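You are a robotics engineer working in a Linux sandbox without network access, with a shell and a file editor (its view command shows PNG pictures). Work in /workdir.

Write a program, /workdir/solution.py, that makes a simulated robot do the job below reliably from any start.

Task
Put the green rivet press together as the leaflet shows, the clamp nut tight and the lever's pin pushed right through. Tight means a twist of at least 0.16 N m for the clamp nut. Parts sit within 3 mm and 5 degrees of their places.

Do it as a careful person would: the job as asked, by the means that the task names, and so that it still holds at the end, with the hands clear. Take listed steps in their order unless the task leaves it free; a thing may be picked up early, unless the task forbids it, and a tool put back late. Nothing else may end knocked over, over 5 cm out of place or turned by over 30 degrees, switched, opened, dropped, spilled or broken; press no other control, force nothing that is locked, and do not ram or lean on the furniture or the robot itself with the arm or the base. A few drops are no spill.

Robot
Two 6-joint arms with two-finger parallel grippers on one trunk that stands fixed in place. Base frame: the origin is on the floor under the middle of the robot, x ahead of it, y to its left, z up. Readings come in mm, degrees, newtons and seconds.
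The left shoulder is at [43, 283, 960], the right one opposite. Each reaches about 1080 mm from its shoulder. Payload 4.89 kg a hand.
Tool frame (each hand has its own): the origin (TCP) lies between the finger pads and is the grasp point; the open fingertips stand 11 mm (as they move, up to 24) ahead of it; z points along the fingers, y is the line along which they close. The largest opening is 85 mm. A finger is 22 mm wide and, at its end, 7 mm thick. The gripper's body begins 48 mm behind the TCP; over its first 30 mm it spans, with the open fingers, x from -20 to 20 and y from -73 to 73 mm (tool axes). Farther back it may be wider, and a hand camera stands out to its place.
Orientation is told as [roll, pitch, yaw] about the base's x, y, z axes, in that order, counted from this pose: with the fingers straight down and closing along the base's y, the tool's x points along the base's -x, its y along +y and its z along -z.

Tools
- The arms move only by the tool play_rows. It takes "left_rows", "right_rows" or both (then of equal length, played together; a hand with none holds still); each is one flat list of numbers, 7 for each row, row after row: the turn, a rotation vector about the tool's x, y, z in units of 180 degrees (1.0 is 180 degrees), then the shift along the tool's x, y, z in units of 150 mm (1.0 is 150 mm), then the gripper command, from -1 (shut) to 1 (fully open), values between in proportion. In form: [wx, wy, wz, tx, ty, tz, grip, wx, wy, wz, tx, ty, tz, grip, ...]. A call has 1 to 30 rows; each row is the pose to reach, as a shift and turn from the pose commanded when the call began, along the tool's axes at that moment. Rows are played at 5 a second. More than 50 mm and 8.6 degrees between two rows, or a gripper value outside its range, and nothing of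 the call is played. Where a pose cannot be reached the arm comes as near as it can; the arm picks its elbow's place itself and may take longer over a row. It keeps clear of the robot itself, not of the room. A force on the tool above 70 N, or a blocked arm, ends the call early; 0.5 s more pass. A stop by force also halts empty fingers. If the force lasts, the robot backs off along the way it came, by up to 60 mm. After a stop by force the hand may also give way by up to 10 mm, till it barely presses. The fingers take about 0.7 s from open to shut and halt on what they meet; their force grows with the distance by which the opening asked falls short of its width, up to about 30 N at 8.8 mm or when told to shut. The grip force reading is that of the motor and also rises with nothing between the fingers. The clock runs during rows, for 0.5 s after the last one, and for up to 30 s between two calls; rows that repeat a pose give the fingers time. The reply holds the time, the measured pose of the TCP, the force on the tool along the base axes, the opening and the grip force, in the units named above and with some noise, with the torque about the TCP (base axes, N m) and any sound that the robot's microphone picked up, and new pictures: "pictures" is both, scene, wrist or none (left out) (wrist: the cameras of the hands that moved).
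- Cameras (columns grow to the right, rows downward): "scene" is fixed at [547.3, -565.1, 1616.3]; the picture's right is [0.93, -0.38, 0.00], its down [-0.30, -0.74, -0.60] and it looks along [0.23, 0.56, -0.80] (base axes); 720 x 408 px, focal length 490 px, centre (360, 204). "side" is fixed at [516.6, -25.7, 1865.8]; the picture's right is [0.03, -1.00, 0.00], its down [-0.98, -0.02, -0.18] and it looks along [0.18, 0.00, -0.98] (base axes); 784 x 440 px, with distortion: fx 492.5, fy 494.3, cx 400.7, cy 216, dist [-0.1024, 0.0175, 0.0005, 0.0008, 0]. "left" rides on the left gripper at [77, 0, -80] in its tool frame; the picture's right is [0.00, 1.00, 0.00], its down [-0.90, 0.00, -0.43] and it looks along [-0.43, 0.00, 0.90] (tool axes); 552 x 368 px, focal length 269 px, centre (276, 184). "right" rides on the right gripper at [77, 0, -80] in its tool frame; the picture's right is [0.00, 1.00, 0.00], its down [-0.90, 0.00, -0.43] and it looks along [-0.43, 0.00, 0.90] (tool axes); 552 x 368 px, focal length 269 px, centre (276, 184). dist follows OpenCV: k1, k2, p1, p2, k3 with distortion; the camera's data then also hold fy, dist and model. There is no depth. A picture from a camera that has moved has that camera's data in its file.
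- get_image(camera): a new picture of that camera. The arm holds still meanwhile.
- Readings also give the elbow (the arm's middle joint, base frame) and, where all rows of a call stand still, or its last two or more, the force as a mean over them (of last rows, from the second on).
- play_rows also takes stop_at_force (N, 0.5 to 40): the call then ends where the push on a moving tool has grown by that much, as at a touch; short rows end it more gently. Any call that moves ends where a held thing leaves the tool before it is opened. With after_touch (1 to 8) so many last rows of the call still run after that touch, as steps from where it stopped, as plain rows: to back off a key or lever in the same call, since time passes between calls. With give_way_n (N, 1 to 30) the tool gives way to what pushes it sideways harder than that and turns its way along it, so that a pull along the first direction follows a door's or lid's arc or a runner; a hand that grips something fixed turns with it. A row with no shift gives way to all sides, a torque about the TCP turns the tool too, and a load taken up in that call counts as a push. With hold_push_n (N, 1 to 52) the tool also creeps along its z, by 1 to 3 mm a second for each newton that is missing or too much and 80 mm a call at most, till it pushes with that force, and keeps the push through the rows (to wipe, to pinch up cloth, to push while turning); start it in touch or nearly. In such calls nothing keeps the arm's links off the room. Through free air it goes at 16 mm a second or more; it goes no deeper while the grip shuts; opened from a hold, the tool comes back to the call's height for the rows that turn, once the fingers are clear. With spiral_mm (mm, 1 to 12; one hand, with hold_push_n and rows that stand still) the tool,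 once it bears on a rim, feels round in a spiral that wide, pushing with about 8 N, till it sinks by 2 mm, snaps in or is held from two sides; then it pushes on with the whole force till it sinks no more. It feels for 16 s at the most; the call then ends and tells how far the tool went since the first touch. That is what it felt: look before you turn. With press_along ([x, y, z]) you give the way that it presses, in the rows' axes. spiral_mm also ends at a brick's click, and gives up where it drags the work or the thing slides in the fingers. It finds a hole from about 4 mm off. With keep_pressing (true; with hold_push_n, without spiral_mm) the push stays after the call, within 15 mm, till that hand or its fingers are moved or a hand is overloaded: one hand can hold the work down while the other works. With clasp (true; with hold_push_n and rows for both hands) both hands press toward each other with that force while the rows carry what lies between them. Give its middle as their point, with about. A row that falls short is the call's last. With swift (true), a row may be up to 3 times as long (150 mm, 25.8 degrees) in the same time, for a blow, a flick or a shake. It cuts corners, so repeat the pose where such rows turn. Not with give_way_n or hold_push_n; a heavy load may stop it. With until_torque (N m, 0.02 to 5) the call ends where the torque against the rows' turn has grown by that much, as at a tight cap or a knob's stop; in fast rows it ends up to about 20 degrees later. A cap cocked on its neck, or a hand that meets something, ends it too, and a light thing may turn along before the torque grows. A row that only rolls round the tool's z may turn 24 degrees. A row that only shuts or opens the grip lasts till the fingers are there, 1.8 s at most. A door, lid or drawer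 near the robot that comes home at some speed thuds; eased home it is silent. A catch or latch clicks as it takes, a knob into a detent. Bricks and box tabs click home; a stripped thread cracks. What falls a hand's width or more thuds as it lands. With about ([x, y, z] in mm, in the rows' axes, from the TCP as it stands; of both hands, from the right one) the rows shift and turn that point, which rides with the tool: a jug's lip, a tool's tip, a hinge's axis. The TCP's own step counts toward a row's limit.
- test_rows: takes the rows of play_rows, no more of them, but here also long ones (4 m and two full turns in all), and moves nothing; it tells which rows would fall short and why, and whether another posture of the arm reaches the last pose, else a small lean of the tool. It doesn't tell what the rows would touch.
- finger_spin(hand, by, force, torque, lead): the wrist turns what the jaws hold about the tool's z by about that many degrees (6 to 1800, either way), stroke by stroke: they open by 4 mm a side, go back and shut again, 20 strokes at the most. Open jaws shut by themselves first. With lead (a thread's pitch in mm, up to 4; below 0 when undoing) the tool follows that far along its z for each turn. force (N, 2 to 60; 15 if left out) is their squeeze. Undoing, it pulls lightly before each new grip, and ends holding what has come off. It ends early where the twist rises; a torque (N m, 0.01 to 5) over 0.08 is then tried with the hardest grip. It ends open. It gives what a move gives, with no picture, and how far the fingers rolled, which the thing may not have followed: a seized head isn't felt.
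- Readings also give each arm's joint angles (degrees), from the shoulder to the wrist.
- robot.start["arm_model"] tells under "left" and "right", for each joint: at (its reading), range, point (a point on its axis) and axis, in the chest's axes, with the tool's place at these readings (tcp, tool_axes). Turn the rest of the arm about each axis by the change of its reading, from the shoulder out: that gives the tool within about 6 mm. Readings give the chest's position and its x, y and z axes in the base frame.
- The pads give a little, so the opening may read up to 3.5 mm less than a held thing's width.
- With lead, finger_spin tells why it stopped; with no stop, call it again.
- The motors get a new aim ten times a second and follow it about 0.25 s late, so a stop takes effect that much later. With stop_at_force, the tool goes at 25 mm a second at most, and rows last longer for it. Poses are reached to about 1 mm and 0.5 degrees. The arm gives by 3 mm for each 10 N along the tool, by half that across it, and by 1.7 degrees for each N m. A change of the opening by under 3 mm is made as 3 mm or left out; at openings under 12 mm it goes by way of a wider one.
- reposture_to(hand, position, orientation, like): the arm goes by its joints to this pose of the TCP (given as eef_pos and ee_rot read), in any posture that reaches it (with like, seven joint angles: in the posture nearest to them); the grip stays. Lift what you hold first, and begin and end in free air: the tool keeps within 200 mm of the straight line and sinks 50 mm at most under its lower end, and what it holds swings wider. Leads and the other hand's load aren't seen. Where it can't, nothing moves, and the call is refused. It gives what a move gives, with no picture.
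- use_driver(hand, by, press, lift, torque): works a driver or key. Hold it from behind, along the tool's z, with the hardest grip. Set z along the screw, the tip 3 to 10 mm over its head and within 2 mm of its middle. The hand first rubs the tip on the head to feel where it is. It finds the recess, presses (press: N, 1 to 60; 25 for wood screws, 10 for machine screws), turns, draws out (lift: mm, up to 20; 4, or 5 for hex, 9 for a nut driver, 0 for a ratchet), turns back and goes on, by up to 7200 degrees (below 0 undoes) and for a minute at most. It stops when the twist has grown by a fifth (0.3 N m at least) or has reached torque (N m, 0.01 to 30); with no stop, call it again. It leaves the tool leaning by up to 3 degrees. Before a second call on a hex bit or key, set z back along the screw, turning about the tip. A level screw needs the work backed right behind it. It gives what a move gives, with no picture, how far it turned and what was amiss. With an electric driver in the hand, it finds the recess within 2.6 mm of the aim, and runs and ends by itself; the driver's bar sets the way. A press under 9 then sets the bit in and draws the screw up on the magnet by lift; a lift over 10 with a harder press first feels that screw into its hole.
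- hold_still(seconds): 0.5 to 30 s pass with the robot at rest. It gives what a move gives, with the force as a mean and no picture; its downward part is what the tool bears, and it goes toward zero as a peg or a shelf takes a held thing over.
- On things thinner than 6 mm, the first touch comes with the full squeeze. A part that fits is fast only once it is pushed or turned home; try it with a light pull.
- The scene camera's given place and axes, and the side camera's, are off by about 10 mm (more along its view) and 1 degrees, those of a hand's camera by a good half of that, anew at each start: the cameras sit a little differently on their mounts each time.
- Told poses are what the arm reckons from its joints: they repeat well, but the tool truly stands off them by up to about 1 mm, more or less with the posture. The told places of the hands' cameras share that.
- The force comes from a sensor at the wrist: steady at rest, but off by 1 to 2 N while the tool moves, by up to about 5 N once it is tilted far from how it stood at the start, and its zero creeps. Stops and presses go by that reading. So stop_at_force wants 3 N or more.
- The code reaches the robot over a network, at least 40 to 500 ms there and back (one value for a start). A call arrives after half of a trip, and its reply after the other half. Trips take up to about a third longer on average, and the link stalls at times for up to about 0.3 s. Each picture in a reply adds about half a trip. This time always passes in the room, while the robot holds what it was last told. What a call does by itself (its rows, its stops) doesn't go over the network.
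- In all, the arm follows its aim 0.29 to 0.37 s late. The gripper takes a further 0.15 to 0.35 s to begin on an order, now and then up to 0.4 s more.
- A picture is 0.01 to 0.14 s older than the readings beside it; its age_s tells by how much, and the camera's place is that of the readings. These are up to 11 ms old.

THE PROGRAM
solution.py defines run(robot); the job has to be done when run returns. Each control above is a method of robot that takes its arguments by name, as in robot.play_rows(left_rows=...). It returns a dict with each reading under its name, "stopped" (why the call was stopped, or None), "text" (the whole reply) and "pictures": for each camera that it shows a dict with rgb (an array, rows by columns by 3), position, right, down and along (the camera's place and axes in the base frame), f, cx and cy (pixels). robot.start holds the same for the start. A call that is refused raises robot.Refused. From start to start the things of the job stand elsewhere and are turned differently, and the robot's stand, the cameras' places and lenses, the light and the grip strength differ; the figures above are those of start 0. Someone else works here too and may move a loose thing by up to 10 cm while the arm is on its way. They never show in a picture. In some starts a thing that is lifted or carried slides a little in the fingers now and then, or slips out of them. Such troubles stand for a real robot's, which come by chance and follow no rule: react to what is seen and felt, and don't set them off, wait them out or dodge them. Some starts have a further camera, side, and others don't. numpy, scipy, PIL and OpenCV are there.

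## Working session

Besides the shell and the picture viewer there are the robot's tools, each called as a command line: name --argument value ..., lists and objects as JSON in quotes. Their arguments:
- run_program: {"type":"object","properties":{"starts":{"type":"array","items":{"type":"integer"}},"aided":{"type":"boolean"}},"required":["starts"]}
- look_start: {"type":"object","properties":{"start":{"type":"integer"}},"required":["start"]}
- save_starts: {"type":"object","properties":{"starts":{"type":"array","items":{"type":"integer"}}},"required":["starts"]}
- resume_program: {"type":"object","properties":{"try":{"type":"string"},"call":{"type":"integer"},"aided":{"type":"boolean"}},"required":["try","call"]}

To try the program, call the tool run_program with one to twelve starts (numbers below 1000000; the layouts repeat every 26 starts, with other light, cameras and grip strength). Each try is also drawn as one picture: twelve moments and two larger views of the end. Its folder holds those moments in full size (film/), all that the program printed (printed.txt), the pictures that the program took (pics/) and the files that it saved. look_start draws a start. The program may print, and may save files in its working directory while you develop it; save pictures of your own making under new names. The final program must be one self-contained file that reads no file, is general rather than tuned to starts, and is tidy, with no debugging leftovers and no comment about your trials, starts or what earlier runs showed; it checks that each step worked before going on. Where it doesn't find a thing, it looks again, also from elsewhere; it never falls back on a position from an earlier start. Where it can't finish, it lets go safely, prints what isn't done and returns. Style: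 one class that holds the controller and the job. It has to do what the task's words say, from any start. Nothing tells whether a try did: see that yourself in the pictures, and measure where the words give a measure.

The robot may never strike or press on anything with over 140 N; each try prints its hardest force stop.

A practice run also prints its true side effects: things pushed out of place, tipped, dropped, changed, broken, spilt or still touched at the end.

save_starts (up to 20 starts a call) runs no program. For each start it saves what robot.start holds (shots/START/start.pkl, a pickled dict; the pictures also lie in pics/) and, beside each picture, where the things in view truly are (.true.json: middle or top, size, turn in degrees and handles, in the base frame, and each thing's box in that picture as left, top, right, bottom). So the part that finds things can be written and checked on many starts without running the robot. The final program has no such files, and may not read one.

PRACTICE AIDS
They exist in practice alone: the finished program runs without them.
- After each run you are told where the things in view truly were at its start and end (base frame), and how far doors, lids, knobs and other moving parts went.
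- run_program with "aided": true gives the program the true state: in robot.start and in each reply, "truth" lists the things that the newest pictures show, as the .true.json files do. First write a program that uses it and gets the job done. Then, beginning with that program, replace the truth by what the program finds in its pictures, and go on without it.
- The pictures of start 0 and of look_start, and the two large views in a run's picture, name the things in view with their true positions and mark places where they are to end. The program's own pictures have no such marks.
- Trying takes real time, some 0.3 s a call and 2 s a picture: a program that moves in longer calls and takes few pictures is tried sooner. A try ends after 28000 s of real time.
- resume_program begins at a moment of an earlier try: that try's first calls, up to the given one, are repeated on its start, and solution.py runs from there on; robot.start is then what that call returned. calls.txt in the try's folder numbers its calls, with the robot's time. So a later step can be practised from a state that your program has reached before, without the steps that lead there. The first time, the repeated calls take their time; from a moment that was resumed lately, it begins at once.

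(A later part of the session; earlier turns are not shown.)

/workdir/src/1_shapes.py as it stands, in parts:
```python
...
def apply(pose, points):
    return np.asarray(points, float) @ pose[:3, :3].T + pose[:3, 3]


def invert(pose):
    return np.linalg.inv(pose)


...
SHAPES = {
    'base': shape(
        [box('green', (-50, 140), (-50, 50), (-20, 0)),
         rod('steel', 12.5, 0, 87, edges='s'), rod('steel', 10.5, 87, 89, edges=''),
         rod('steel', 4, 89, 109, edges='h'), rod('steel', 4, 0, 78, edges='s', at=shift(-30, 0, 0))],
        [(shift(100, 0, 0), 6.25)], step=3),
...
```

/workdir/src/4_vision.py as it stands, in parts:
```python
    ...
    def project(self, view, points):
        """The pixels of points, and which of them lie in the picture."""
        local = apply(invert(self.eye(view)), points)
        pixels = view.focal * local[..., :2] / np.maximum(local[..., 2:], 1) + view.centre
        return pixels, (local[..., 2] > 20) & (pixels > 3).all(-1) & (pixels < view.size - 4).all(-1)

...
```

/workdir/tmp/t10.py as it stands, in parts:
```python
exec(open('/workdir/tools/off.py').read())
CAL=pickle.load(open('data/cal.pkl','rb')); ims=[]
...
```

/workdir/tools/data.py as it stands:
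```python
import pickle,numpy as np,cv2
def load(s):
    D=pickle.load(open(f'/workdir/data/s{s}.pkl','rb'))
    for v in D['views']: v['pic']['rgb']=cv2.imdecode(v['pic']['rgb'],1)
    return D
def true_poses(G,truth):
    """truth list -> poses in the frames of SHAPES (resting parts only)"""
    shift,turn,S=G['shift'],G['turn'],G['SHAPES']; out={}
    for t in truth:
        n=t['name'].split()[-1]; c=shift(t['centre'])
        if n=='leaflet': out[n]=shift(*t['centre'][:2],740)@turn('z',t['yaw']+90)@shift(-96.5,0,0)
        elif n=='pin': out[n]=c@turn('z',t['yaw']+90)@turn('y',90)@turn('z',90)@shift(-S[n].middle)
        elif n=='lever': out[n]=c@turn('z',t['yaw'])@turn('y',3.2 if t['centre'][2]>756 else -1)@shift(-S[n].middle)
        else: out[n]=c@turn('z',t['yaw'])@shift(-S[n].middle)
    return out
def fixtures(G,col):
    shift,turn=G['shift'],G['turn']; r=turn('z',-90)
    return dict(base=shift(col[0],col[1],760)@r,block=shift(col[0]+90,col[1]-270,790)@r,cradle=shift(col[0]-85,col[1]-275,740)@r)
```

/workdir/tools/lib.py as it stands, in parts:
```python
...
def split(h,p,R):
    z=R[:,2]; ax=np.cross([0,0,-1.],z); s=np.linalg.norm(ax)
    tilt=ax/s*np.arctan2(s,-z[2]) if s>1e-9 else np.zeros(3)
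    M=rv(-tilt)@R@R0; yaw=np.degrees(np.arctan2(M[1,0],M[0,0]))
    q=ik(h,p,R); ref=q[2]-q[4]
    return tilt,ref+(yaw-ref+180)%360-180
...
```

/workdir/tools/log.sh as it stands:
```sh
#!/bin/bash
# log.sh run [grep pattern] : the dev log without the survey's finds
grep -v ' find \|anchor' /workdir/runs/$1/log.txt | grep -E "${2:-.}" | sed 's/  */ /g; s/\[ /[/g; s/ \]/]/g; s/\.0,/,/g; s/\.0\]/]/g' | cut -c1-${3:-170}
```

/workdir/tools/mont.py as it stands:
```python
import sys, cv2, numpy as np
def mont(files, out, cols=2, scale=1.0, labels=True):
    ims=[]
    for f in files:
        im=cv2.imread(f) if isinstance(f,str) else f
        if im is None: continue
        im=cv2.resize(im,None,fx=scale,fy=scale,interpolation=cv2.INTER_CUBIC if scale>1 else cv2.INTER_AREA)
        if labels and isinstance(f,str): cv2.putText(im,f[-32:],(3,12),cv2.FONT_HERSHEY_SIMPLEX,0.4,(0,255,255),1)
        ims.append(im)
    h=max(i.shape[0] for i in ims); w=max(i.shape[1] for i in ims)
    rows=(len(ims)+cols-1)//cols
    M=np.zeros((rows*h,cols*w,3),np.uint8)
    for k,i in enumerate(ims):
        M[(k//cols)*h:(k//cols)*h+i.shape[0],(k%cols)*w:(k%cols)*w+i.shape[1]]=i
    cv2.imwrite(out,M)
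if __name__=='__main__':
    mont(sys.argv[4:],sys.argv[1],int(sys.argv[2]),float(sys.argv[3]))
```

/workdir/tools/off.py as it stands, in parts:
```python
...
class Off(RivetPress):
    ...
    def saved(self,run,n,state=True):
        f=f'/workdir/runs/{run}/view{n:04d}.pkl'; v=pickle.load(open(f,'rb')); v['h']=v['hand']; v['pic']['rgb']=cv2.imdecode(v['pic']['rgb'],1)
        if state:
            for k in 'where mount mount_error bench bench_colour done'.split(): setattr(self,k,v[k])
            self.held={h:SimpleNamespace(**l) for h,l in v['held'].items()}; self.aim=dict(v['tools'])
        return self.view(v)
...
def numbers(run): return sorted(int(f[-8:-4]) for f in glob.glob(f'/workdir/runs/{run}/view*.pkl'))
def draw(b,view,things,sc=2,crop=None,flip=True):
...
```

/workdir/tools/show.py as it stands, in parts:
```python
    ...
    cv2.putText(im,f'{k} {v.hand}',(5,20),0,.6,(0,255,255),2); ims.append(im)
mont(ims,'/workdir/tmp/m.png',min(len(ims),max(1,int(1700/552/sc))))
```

```bash
cd /workdir; for s in 1 2 3 4 5 6 7 8; do echo "== $s"; tools/log.sh 025_start$s 'TROUBLE|LOSE|STOP|SOUND|DOUBT|SPIRAL|STIR' 175 | awk '{k=$3 $4 $5 $6; if(c[k]++<2) print}'; done
```

```text
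== 1
[99 363s] hold die gap 22.0 shift [-1.1 -0.1 1.2] turn [0. -2. -0.] sup 0.76 DOUBT err [1.6 -0.1 -0.7] true [930, -220, 838] yaw -90 tilt 0
[102 370s] hold die gap 22.0 shift [0.1 0.1 -0.] turn [-0. 0.1 0.] sup 0.71 DOUBT err [1.1 0.3 -1.5] true [837, -50, 785] yaw -75 tilt 2
[113 403s] SPIRAL from [837.2 -50.7 807.2] moved [0. 1. -3.8]
[115 422s] SPIRAL from [838.2 -49. 801.8] moved [-0.7 -1.5 -2.1]
[119 430s] LOSE die err [-19.6 7.6 -5.7] true [862, -57, 771] yaw -89 tilt 90
[119 430s] TROUBLE RuntimeError('the die does not sit in its place') ['logged', 'fit']
[140 488s] LOSE die err [10.5 -0.2 -13.5] true [862, -57, 771] yaw -89 tilt 90
[150 524s] LOSE die err [10. 0.1 -13.5] true [862, -57, 771] yaw -89 tilt 90
[160 559s] LOSE die err [10.1 -0. -13.5] true [862, -57, 771] yaw -89 tilt 90
[170 592s] LOSE die err [9.9 -0.1 -13.5] true [862, -57, 771] yaw -89 tilt 90
[177 607s] TROUBLE RuntimeError('no hand can bring the die to its place') ['fit', 'fetch', 'bring_near', 'relay']
[179 643s] TROUBLE RuntimeError('no hand can bring the die to its place') ['fit', 'fetch', 'bring_near', 'relay']
== 2
[92 250s] hold die gap 22.1 shift [-2.6 0.1 1.7] turn [-0. -2.2 0.] sup 0.73 DOUBT err [2.6 -0.1 -1.5] true [881, -170, 837] yaw -90 tilt 0
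[95 255s] hold die gap 22.1 shift [0.3 -0.1 -0.4] turn [-0. 0.1 0.] sup 0.67 DOUBT err [1. 1. -1.8] true [788, -2, 785] yaw -46 tilt 2
[145 338s] LOSE collar err [49.8 -56.9 0.7] true [622, 183, 770] yaw -178 tilt 0
 STOP 317 stopped in row 21 (left hand): the torque grew by the amount asked; the commanded pose is now the measured one
[359 810s] hold spring gap 21.6 shift [3.1 -0.2 7.4] turn [0. -1.9 -0.] sup 0.74 DOUBT err [0.3 -0.1 1.3] true [893, 133, 790] yaw 78 tilt 0
[365 822s] hold spring gap 21.6 shift [0. 0. 0.8] turn [-0. -1.2 0.] sup 0.67 DOUBT err [0.4 0.1 0.8] true [789, -2, 872] yaw -163 tilt 2
[378 838s] TROUBLE RuntimeError('the right hand does not get to where it should') ['look_across', 'look_across', 'travel', 'settle']
[389 860s] hold spring gap 21.1 shift [-10.3 0. -12.1] turn [-0. 0.8 0.] sup 0.66 DOUBT err [0.2 -9.2 -5.9] true [789, 0, 892] yaw 14 tilt 1
[391 863s] hold spring gap 21.1 shift [-0.2 -0. 0.1] turn [0. 0.1 -0.] sup 0.46 DOUBT err [-0.6 -9.8 -5.2] true [790, 9, 879] yaw 14 tilt 3
[404 886s] LOSE spring err [67.1 75.5 111.] true [722, -77, 751] yaw -114 tilt 90
[404 886s] TROUBLE RuntimeError('the spring does not sit in its place') ['logged', 'fit']
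[425 926s] TROUBLE RuntimeError('no hand can bring the spring to its place') ['fit', 'fetch', 'bring_near', 'relay']
[427 961s] TROUBLE RuntimeError('no hand can bring the spring to its place') ['fit', 'fetch', 'bring_near', 'relay']
== 3
[95 285s] hold die gap 21.6 shift [-2.4 -0.1 2.] turn [0. -2.5 -0.] sup 0.68 DOUBT err [1.4 2.6 -1.6] true [880, -70, 838] yaw -90 tilt 0
[98 290s] hold die gap 21.6 shift [0.1 -0. -0.1] turn [-0. 0.1 0.] sup 0.68 DOUBT err [1.1 0.8 -1.3] true [788, 99, 786] yaw -105 tilt 2
 STOP 107 stopped in row 3 (right hand): it sank and bears again, or is held from two sides; the commanded pose is now the measured one
[107 307s] SPIRAL from [786.1 98.4 807.] moved [1.7 0.8 -13.7]
[199 484s] LOSE nut err [-49.5 81.3 1.] true [895, 217, 748] yaw -112 tilt 0
 STOP 225 stopped in row 3 (left hand): it sank and bears again, or is held from two sides; the commanded pose is now the measured one
[225 533s] SPIRAL from [787.3 202.7 896.8] moved [0.8 -0.7 -10.2]
 STOP 328 stopped in row 20 (left hand): the torque grew by the amount asked; the commanded pose is now the measured one
[366 886s] hold spring gap 22.1 shift [2.3 0. -2.7] turn [0. -12.5 -0.] sup 0.59 DOUBT err [-2.1 -2.5 3.3] true [705, 31, 800] yaw 87 tilt 0
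[370 897s] hold spring gap 22.1 shift [-0.9 -0.4 0.6] turn [0. 5.2 0.] sup 0.59 DOUBT err [-0.4 1.6 3.3] true [789, 97, 870] yaw -63 tilt 13
[382 913s] TROUBLE RuntimeError('the left hand does not get to where it should') ['look_across', 'look_across', 'travel', 'settle']
[413 984s] SPIRAL from [788.3 95.2 889.8] moved [-2.3 -2.2 -2.1]
== 4
 STOP 115 stopped in row 3 (right hand): it sank and bears again, or is held from two sides; the commanded pose is now the measured one
[115 327s] SPIRAL from [838.3 -50.8 806.8] moved [1.2 0.6 -13.7]
 STOP 216 stopped in row 3 (left hand): it sank and bears again, or is held from two sides; the commanded pose is now the measured one
[216 526s] SPIRAL from [835.9 54.7 896.] moved [0.7 -1. -10.7]
 STOP 319 stopped in row 23 (left hand): the torque grew by the amount asked; the commanded pose is now the measured one
[358 889s] hold spring gap 22.1 shift [-5.8 0.3 4.7] turn [0. -1. -0.] sup 0.62 DOUBT err [-0.1 6.8 -3.2] true [839, -51, 872] yaw -118 tilt 0
[360 891s] hold spring gap 22.1 shift [0. 0. -0.] turn [-0. -0. 0.] sup 0.63 DOUBT err [-0.1 7.2 -3.1] true [840, -57, 876] yaw -117 tilt 1
[375 918s] LOSE spring err [-0.8 5.6 -4.7] true [840, -57, 867] yaw -117 tilt 1
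[375 918s] TROUBLE RuntimeError('the spring does not sit in its place') ['logged', 'fit']
[406 983s] SPIRAL from [838.2 -54.7 986.9] moved [0. 0.6 -80.3]
[468 1098s] hold lever gap 10.0 shift [-15.4 0.1 3.8] turn [0.1 1.8 0.3] sup 0.70 DOUBT err [6.9 18.9 -0.6] true [816, -200, 797] yaw -112 tilt 1
== 5
[103 302s] hold die gap 21.9 shift [-1.1 0.2 1.7] turn [0. -2.5 -0.] sup 0.67 DOUBT err [2.1 0.6 -1.6] true [790, -100, 784] yaw -90 tilt 1
[105 304s] hold die gap 21.9 shift [-0. 0.1 0.] turn [0. 0.1 -0.] sup 0.69 DOUBT err [2. 0.4 -2.] true [788, -99, 786] yaw -90 tilt 3
[116 335s] SPIRAL from [786.8 -99. 806.6] moved [-2. -1.1 -0.5]
[118 353s] SPIRAL from [783.5 -99.4 806.4] moved [-1.7 -0.8 -0.3]
[120 357s] TROUBLE RuntimeError('the die does not go in') ['logged', 'fit', 'insert', 'insert']
 STOP 138 stopped in row 3 (right hand): it sank and bears again, or is held from two sides; the commanded pose is now the measured one
[138 386s] SPIRAL from [785.7 -104.3 805.3] moved [1.1 1.7 -13.6]
 STOP 187 stopped in row 7 (right hand): the held thing left the tool; the commanded pose is now the measured one
[189 486s] TROUBLE RuntimeError('the collar has slipped out') ['fetch', 'pick', 'check_hold', 'check_hold']
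[190 489s] LOSE collar err [1. -10.2 45.2] true [638, -22, 770] yaw 153 tilt 0
 STOP 379 stopped in row 21 (left hand): the torque grew by the amount asked; the commanded pose is now the measured one
[444 1079s] hold ram gap 28.1 shift [-3.5 0.4 0.9] turn [-0.1 -2.7 0.] sup 0.70 DOUBT err [1.3 4.1 -1.9] true [790, -101, 934] yaw 113 tilt 1
[446 1081s] hold ram gap 28.1 shift [0.1 0.2 -0.1] turn [-0.1 0. 0.] sup 0.67 DOUBT err [1.8 3.6 -2.1] true [788, -104, 935] yaw 113 tilt 2
[561 1297s] TROUBLE RuntimeError('the pin does not sit right in the hand') ['hang_lever', 'line_up', 'check_hold', 'check_hold']
 STOP 595 stopped in row 3 (left hand): it sank and bears again, or is held from two sides; the commanded pose is now the measured one
[595 1361s] SPIRAL from [730.1 -62.6 924.3] moved [23.6 0.1 2.]
== 6
[98 304s] hold die gap 21.8 shift [-1.6 0.1 0.3] turn [-0. -2.1 0.] sup 0.71 DOUBT err [1.8 0.3 -1.3] true [880, -220, 838] yaw -90 tilt 0
[102 311s] hold die gap 21.8 shift [0.1 0. -0.1] turn [0. 0. -0.] sup 0.68 DOUBT err [1.3 -0.3 -2.] true [789, -50, 785] yaw -91 tilt 2
[111 338s] SPIRAL from [786.1 -49.4 805.9] moved [0.5 -2.1 -3.9]
[113 357s] SPIRAL from [785.8 -51.7 801.8] moved [1.5 3.3 -1.5]
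[115 361s] TROUBLE RuntimeError('the die does not go in') ['logged', 'fit', 'insert', 'insert']
[122 372s] hold die gap 21.5 shift [-0.5 0.1 -8.8] turn [0. 24.7 -0.] sup 0.69 DOUBT err [1.7 -0.2 -1.4] true [788, -50, 793] yaw -81 tilt 29
[124 376s] hold die gap 21.5 shift [-0.1 -0. 0.2] turn [0. -0. -0.] sup 0.76 DOUBT err [2.8 0. -0.5] true [787, -50, 784] yaw -80 tilt 4
[133 403s] SPIRAL from [778.5 -50.2 795.1] moved [-1. -0.8 -1.]
[135 422s] SPIRAL from [776.5 -50.5 794.1] moved [-1.9 -1.3 -0.1]
[137 425s] TROUBLE RuntimeError('the die does not go in') ['logged', 'fit', 'insert', 'insert']
[141 433s] TROUBLE RuntimeError('the die sits too badly in the hand') ['logged', 'fit', 'present']
[159 470s] LOSE die err [-71. -2. 55.4] true [951, -218, 751] yaw -92 tilt 90
[172 501s] LOSE die err [1. -0.2 -0.4] true [951, -218, 751] yaw -92 tilt 90
 STOP 231 stopped in row 3 (right hand): it sank and bears again, or is held from two sides; the commanded pose is now the measured one
[231 628s] SPIRAL from [777.5 -61.8 806.7] moved [1.3 -2.2 -13.9]
[243 656s] LOSE guard err [-58.5 20.5 0.4] true [1036, 236, 749] yaw -71 tilt 0
 STOP 455 stopped in row 25 (left hand): the torque grew by the amount asked; the commanded pose is now the measured one
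 STOP 498 stopped in row 3 (right hand): it sank and bears again, or is held from two sides; the commanded pose is now the measured one
[498 1238s] SPIRAL from [787. -56.7 890.3] moved [-0.3 -1. -5.5]
[523 1294s] SPIRAL from [792.2 -54.5 973.2] moved [-0.1 3.7 -71.6]
[583 1410s] TROUBLE RuntimeError('no hand can bring the lever to its place') ['hang_lever', 'fetch', 'bring_near', 'relay']
[585 1415s] TROUBLE RuntimeError('no hand can bring the lever to its place') ['hang_lever', 'fetch', 'bring_near', 'relay']
== 7
[93 269s] hold die gap 22.1 shift [-1.1 -0.1 1.4] turn [-0. -1.8 0.] sup 0.72 DOUBT err [1.9 -0.9 -1.1] true [880, -170, 837] yaw -90 tilt 0
[96 275s] hold die gap 22.1 shift [0.1 -0. -0.1] turn [-0. 0.1 0.] sup 0.71 DOUBT err [0.7 0.7 -2.8] true [788, 0, 785] yaw -61 tilt 2
 STOP 107 stopped in row 3 (right hand): it sank and bears again, or is held from two sides; the commanded pose is now the measured one
[107 291s] SPIRAL from [787.3 0.4 806.5] moved [0.9 -0.5 -13.7]
[200 473s] hold nut gap 41.3 shift [-2.6 0.1 1.7] turn [0. -0.7 -0.] sup 0.63 DOUBT err [1.1 -0.4 -2.2] true [856, 294, 793] yaw 70 tilt 0
[203 480s] hold nut gap 41.3 shift [0.1 -0. -0.1] turn [-0. 0. 0.] sup 0.64 DOUBT err [1.7 -0.9 -2.4] true [789, 101, 886] yaw 40 tilt 0
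 STOP 322 stopped in row 21 (left hand): the torque grew by the amount asked; the commanded pose is now the measured one
[366 873s] hold spring gap 21.1 shift [0.5 -0. -2.4] turn [-0. 4.2 0.] sup 0.63 DOUBT err [-1. -0.2 0.2] true [789, -1, 873] yaw 120 tilt 1
[368 875s] hold spring gap 21.1 shift [0.1 0. -0.1] turn [-0. 0. 0.] sup 0.57 DOUBT err [-0.6 0.2 0.2] true [789, 0, 873] yaw 120 tilt 5
 STOP 386 stopped in row 3 (right hand): it sank and bears again, or is held from two sides; the commanded pose is now the measured one
[386 915s] SPIRAL from [787.2 -11. 885.] moved [-1.3 1.1 -2.1]
[475 1089s] hold lever gap 9.9 shift [1. -0.1 -0.1] turn [0. 2.9 0.1] sup 0.68 DOUBT err [-0.1 0.4 -0.] true [724, -63, 796] yaw -31 tilt 1
[494 1118s] TROUBLE RuntimeError('the lever does not go into the fork') ['logged', 'hang_lever']
[518 1154s] TROUBLE RuntimeError('there is no free way for the left hand') ['logged', 'hang_lever', 'present', 'travel']
[541 1190s] TROUBLE RuntimeError('there is no free way for the left hand') ['logged', 'hang_lever', 'present', 'travel']
[678 1456s] hold lever gap 9.9 shift [-0.7 0.3 -1.7] turn [0. 1.5 0.1] sup 0.68 DOUBT err [-0.7 0.1 0.5] true [723, -61, 809] yaw -32 tilt 10
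== 8
[98 272s] hold die gap 22.0 shift [-0.5 0. 1.8] turn [0. -2.1 -0.] sup 0.74 DOUBT err [1.9 -0.5 -3.2] true [880, -70, 838] yaw -90 tilt 0
[102 279s] hold die gap 22.0 shift [0. 0. -0.1] turn [0. 0.1 -0.] sup 0.75 DOUBT err [1.5 0.1 -3.2] true [789, 100, 785] yaw -75 tilt 2
[111 305s] SPIRAL from [787.6 99.5 805.1] moved [-1.4 -1.2 -3.7]
 STOP 113 stopped in row 3 (right hand): it sank and bears again, or is held from two sides; the commanded pose is now the measured one
[113 319s] SPIRAL from [786.2 98.5 800.4] moved [0.3 4.3 -2.2]
[115 322s] TROUBLE RuntimeError('the die does not go in') ['logged', 'fit', 'insert', 'insert']
 STOP 133 stopped in row 3 (right hand): it sank and bears again, or is held from two sides; the commanded pose is now the measured one
[133 354s] SPIRAL from [780.6 97.5 796.2] moved [3.4 -0.4 -9.6]
[135 361s] SPIRAL from [783.9 97.1 786.4] moved [-1.9 -0.9 -0.3]
 STOP 354 stopped in row 20 (left hand): the torque grew by the amount asked; the commanded pose is now the measured one
[420 962s] hold spring gap 21.7 shift [-1.8 0.1 1.7] turn [-0. 4. 0.] sup 0.70 DOUBT err [-0. 3.5 -4.1] true [791, 97, 874] yaw -23 tilt 0
[422 964s] hold spring gap 21.7 shift [-0. 0. 0.] turn [-0. 0. 0.] sup 0.68 DOUBT err [0.3 3. -3.5] true [790, 97, 875] yaw -23 tilt 4
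[428 974s] TROUBLE RuntimeError('the right hand does not get to where it should') ['look_across', 'look_across', 'travel', 'settle']
[442 999s] TROUBLE RuntimeError('the right hand does not get to where it should') ['look_across', 'look_across', 'travel', 'settle']
[481 1064s] SPIRAL from [790. 101.5 985.7] moved [1.3 -0.3 -10.4]
[483 1072s] SPIRAL from [791.3 101.2 975.3] moved [0.9 -0.2 -74.6]
[541 1171s] TROUBLE RuntimeError('the lever does not go into the fork') ['logged', 'hang_lever']
[563 1206s] TROUBLE RuntimeError('the lever does not go into the fork') ['logged', 'hang_lever']
[599 1281s] LOSE pin err [3.8 -1.4 -188.5] true [755, 153, 1025] yaw -120 tilt 99
```

```bash
cd /workdir && export OMP_NUM_THREADS=1 OPENBLAS_NUM_THREADS=1 && cat > tools/hold.py <<'E'
"""hold.py name scale size run:n ... : enlarged in-hand crops, plain above, with the trusted grip's outline below"""
exec(open('/workdir/tools/off.py').read())
name,sc,size=sys.argv[1],float(sys.argv[2]),int(sys.argv[3]); top=[];low=[]
for a in sys.argv[4:]:
    run,n=a.split(':'); run=run if '_' in run else '025_start'+run
    b=Off(); k=min(numbers(run),key=lambda m:abs(m-int(n))); v=b.saved(run,k)
    l=[(h,l) for h,l in b.held.items() if l.name==name]
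    T=v.tools[l[0][0]]@invert(l[0][1].trusted) if l else b.where[name]
    c=(b.project(v,apply(T,SHAPES[name].middle)[None])[0][0]+.5)*sc
    for lst,th in((top,{}),(low,{name:T})):
        im=cv2.getRectSubPix(draw(b,v,th,sc,flip=False),(size,size),tuple(map(float,c)))[::-1,::-1].copy(); cv2.putText(im,f'{run[-2:]}:{k}',(5,20),0,.6,(0,255,255),2); lst.append(im)
mont(top+low,'/workdir/tmp/m.png',len(top))
E
python tools/hold.py die 4 400 1:99 2:92 3:95 8:98
```

```text
(no output)
```

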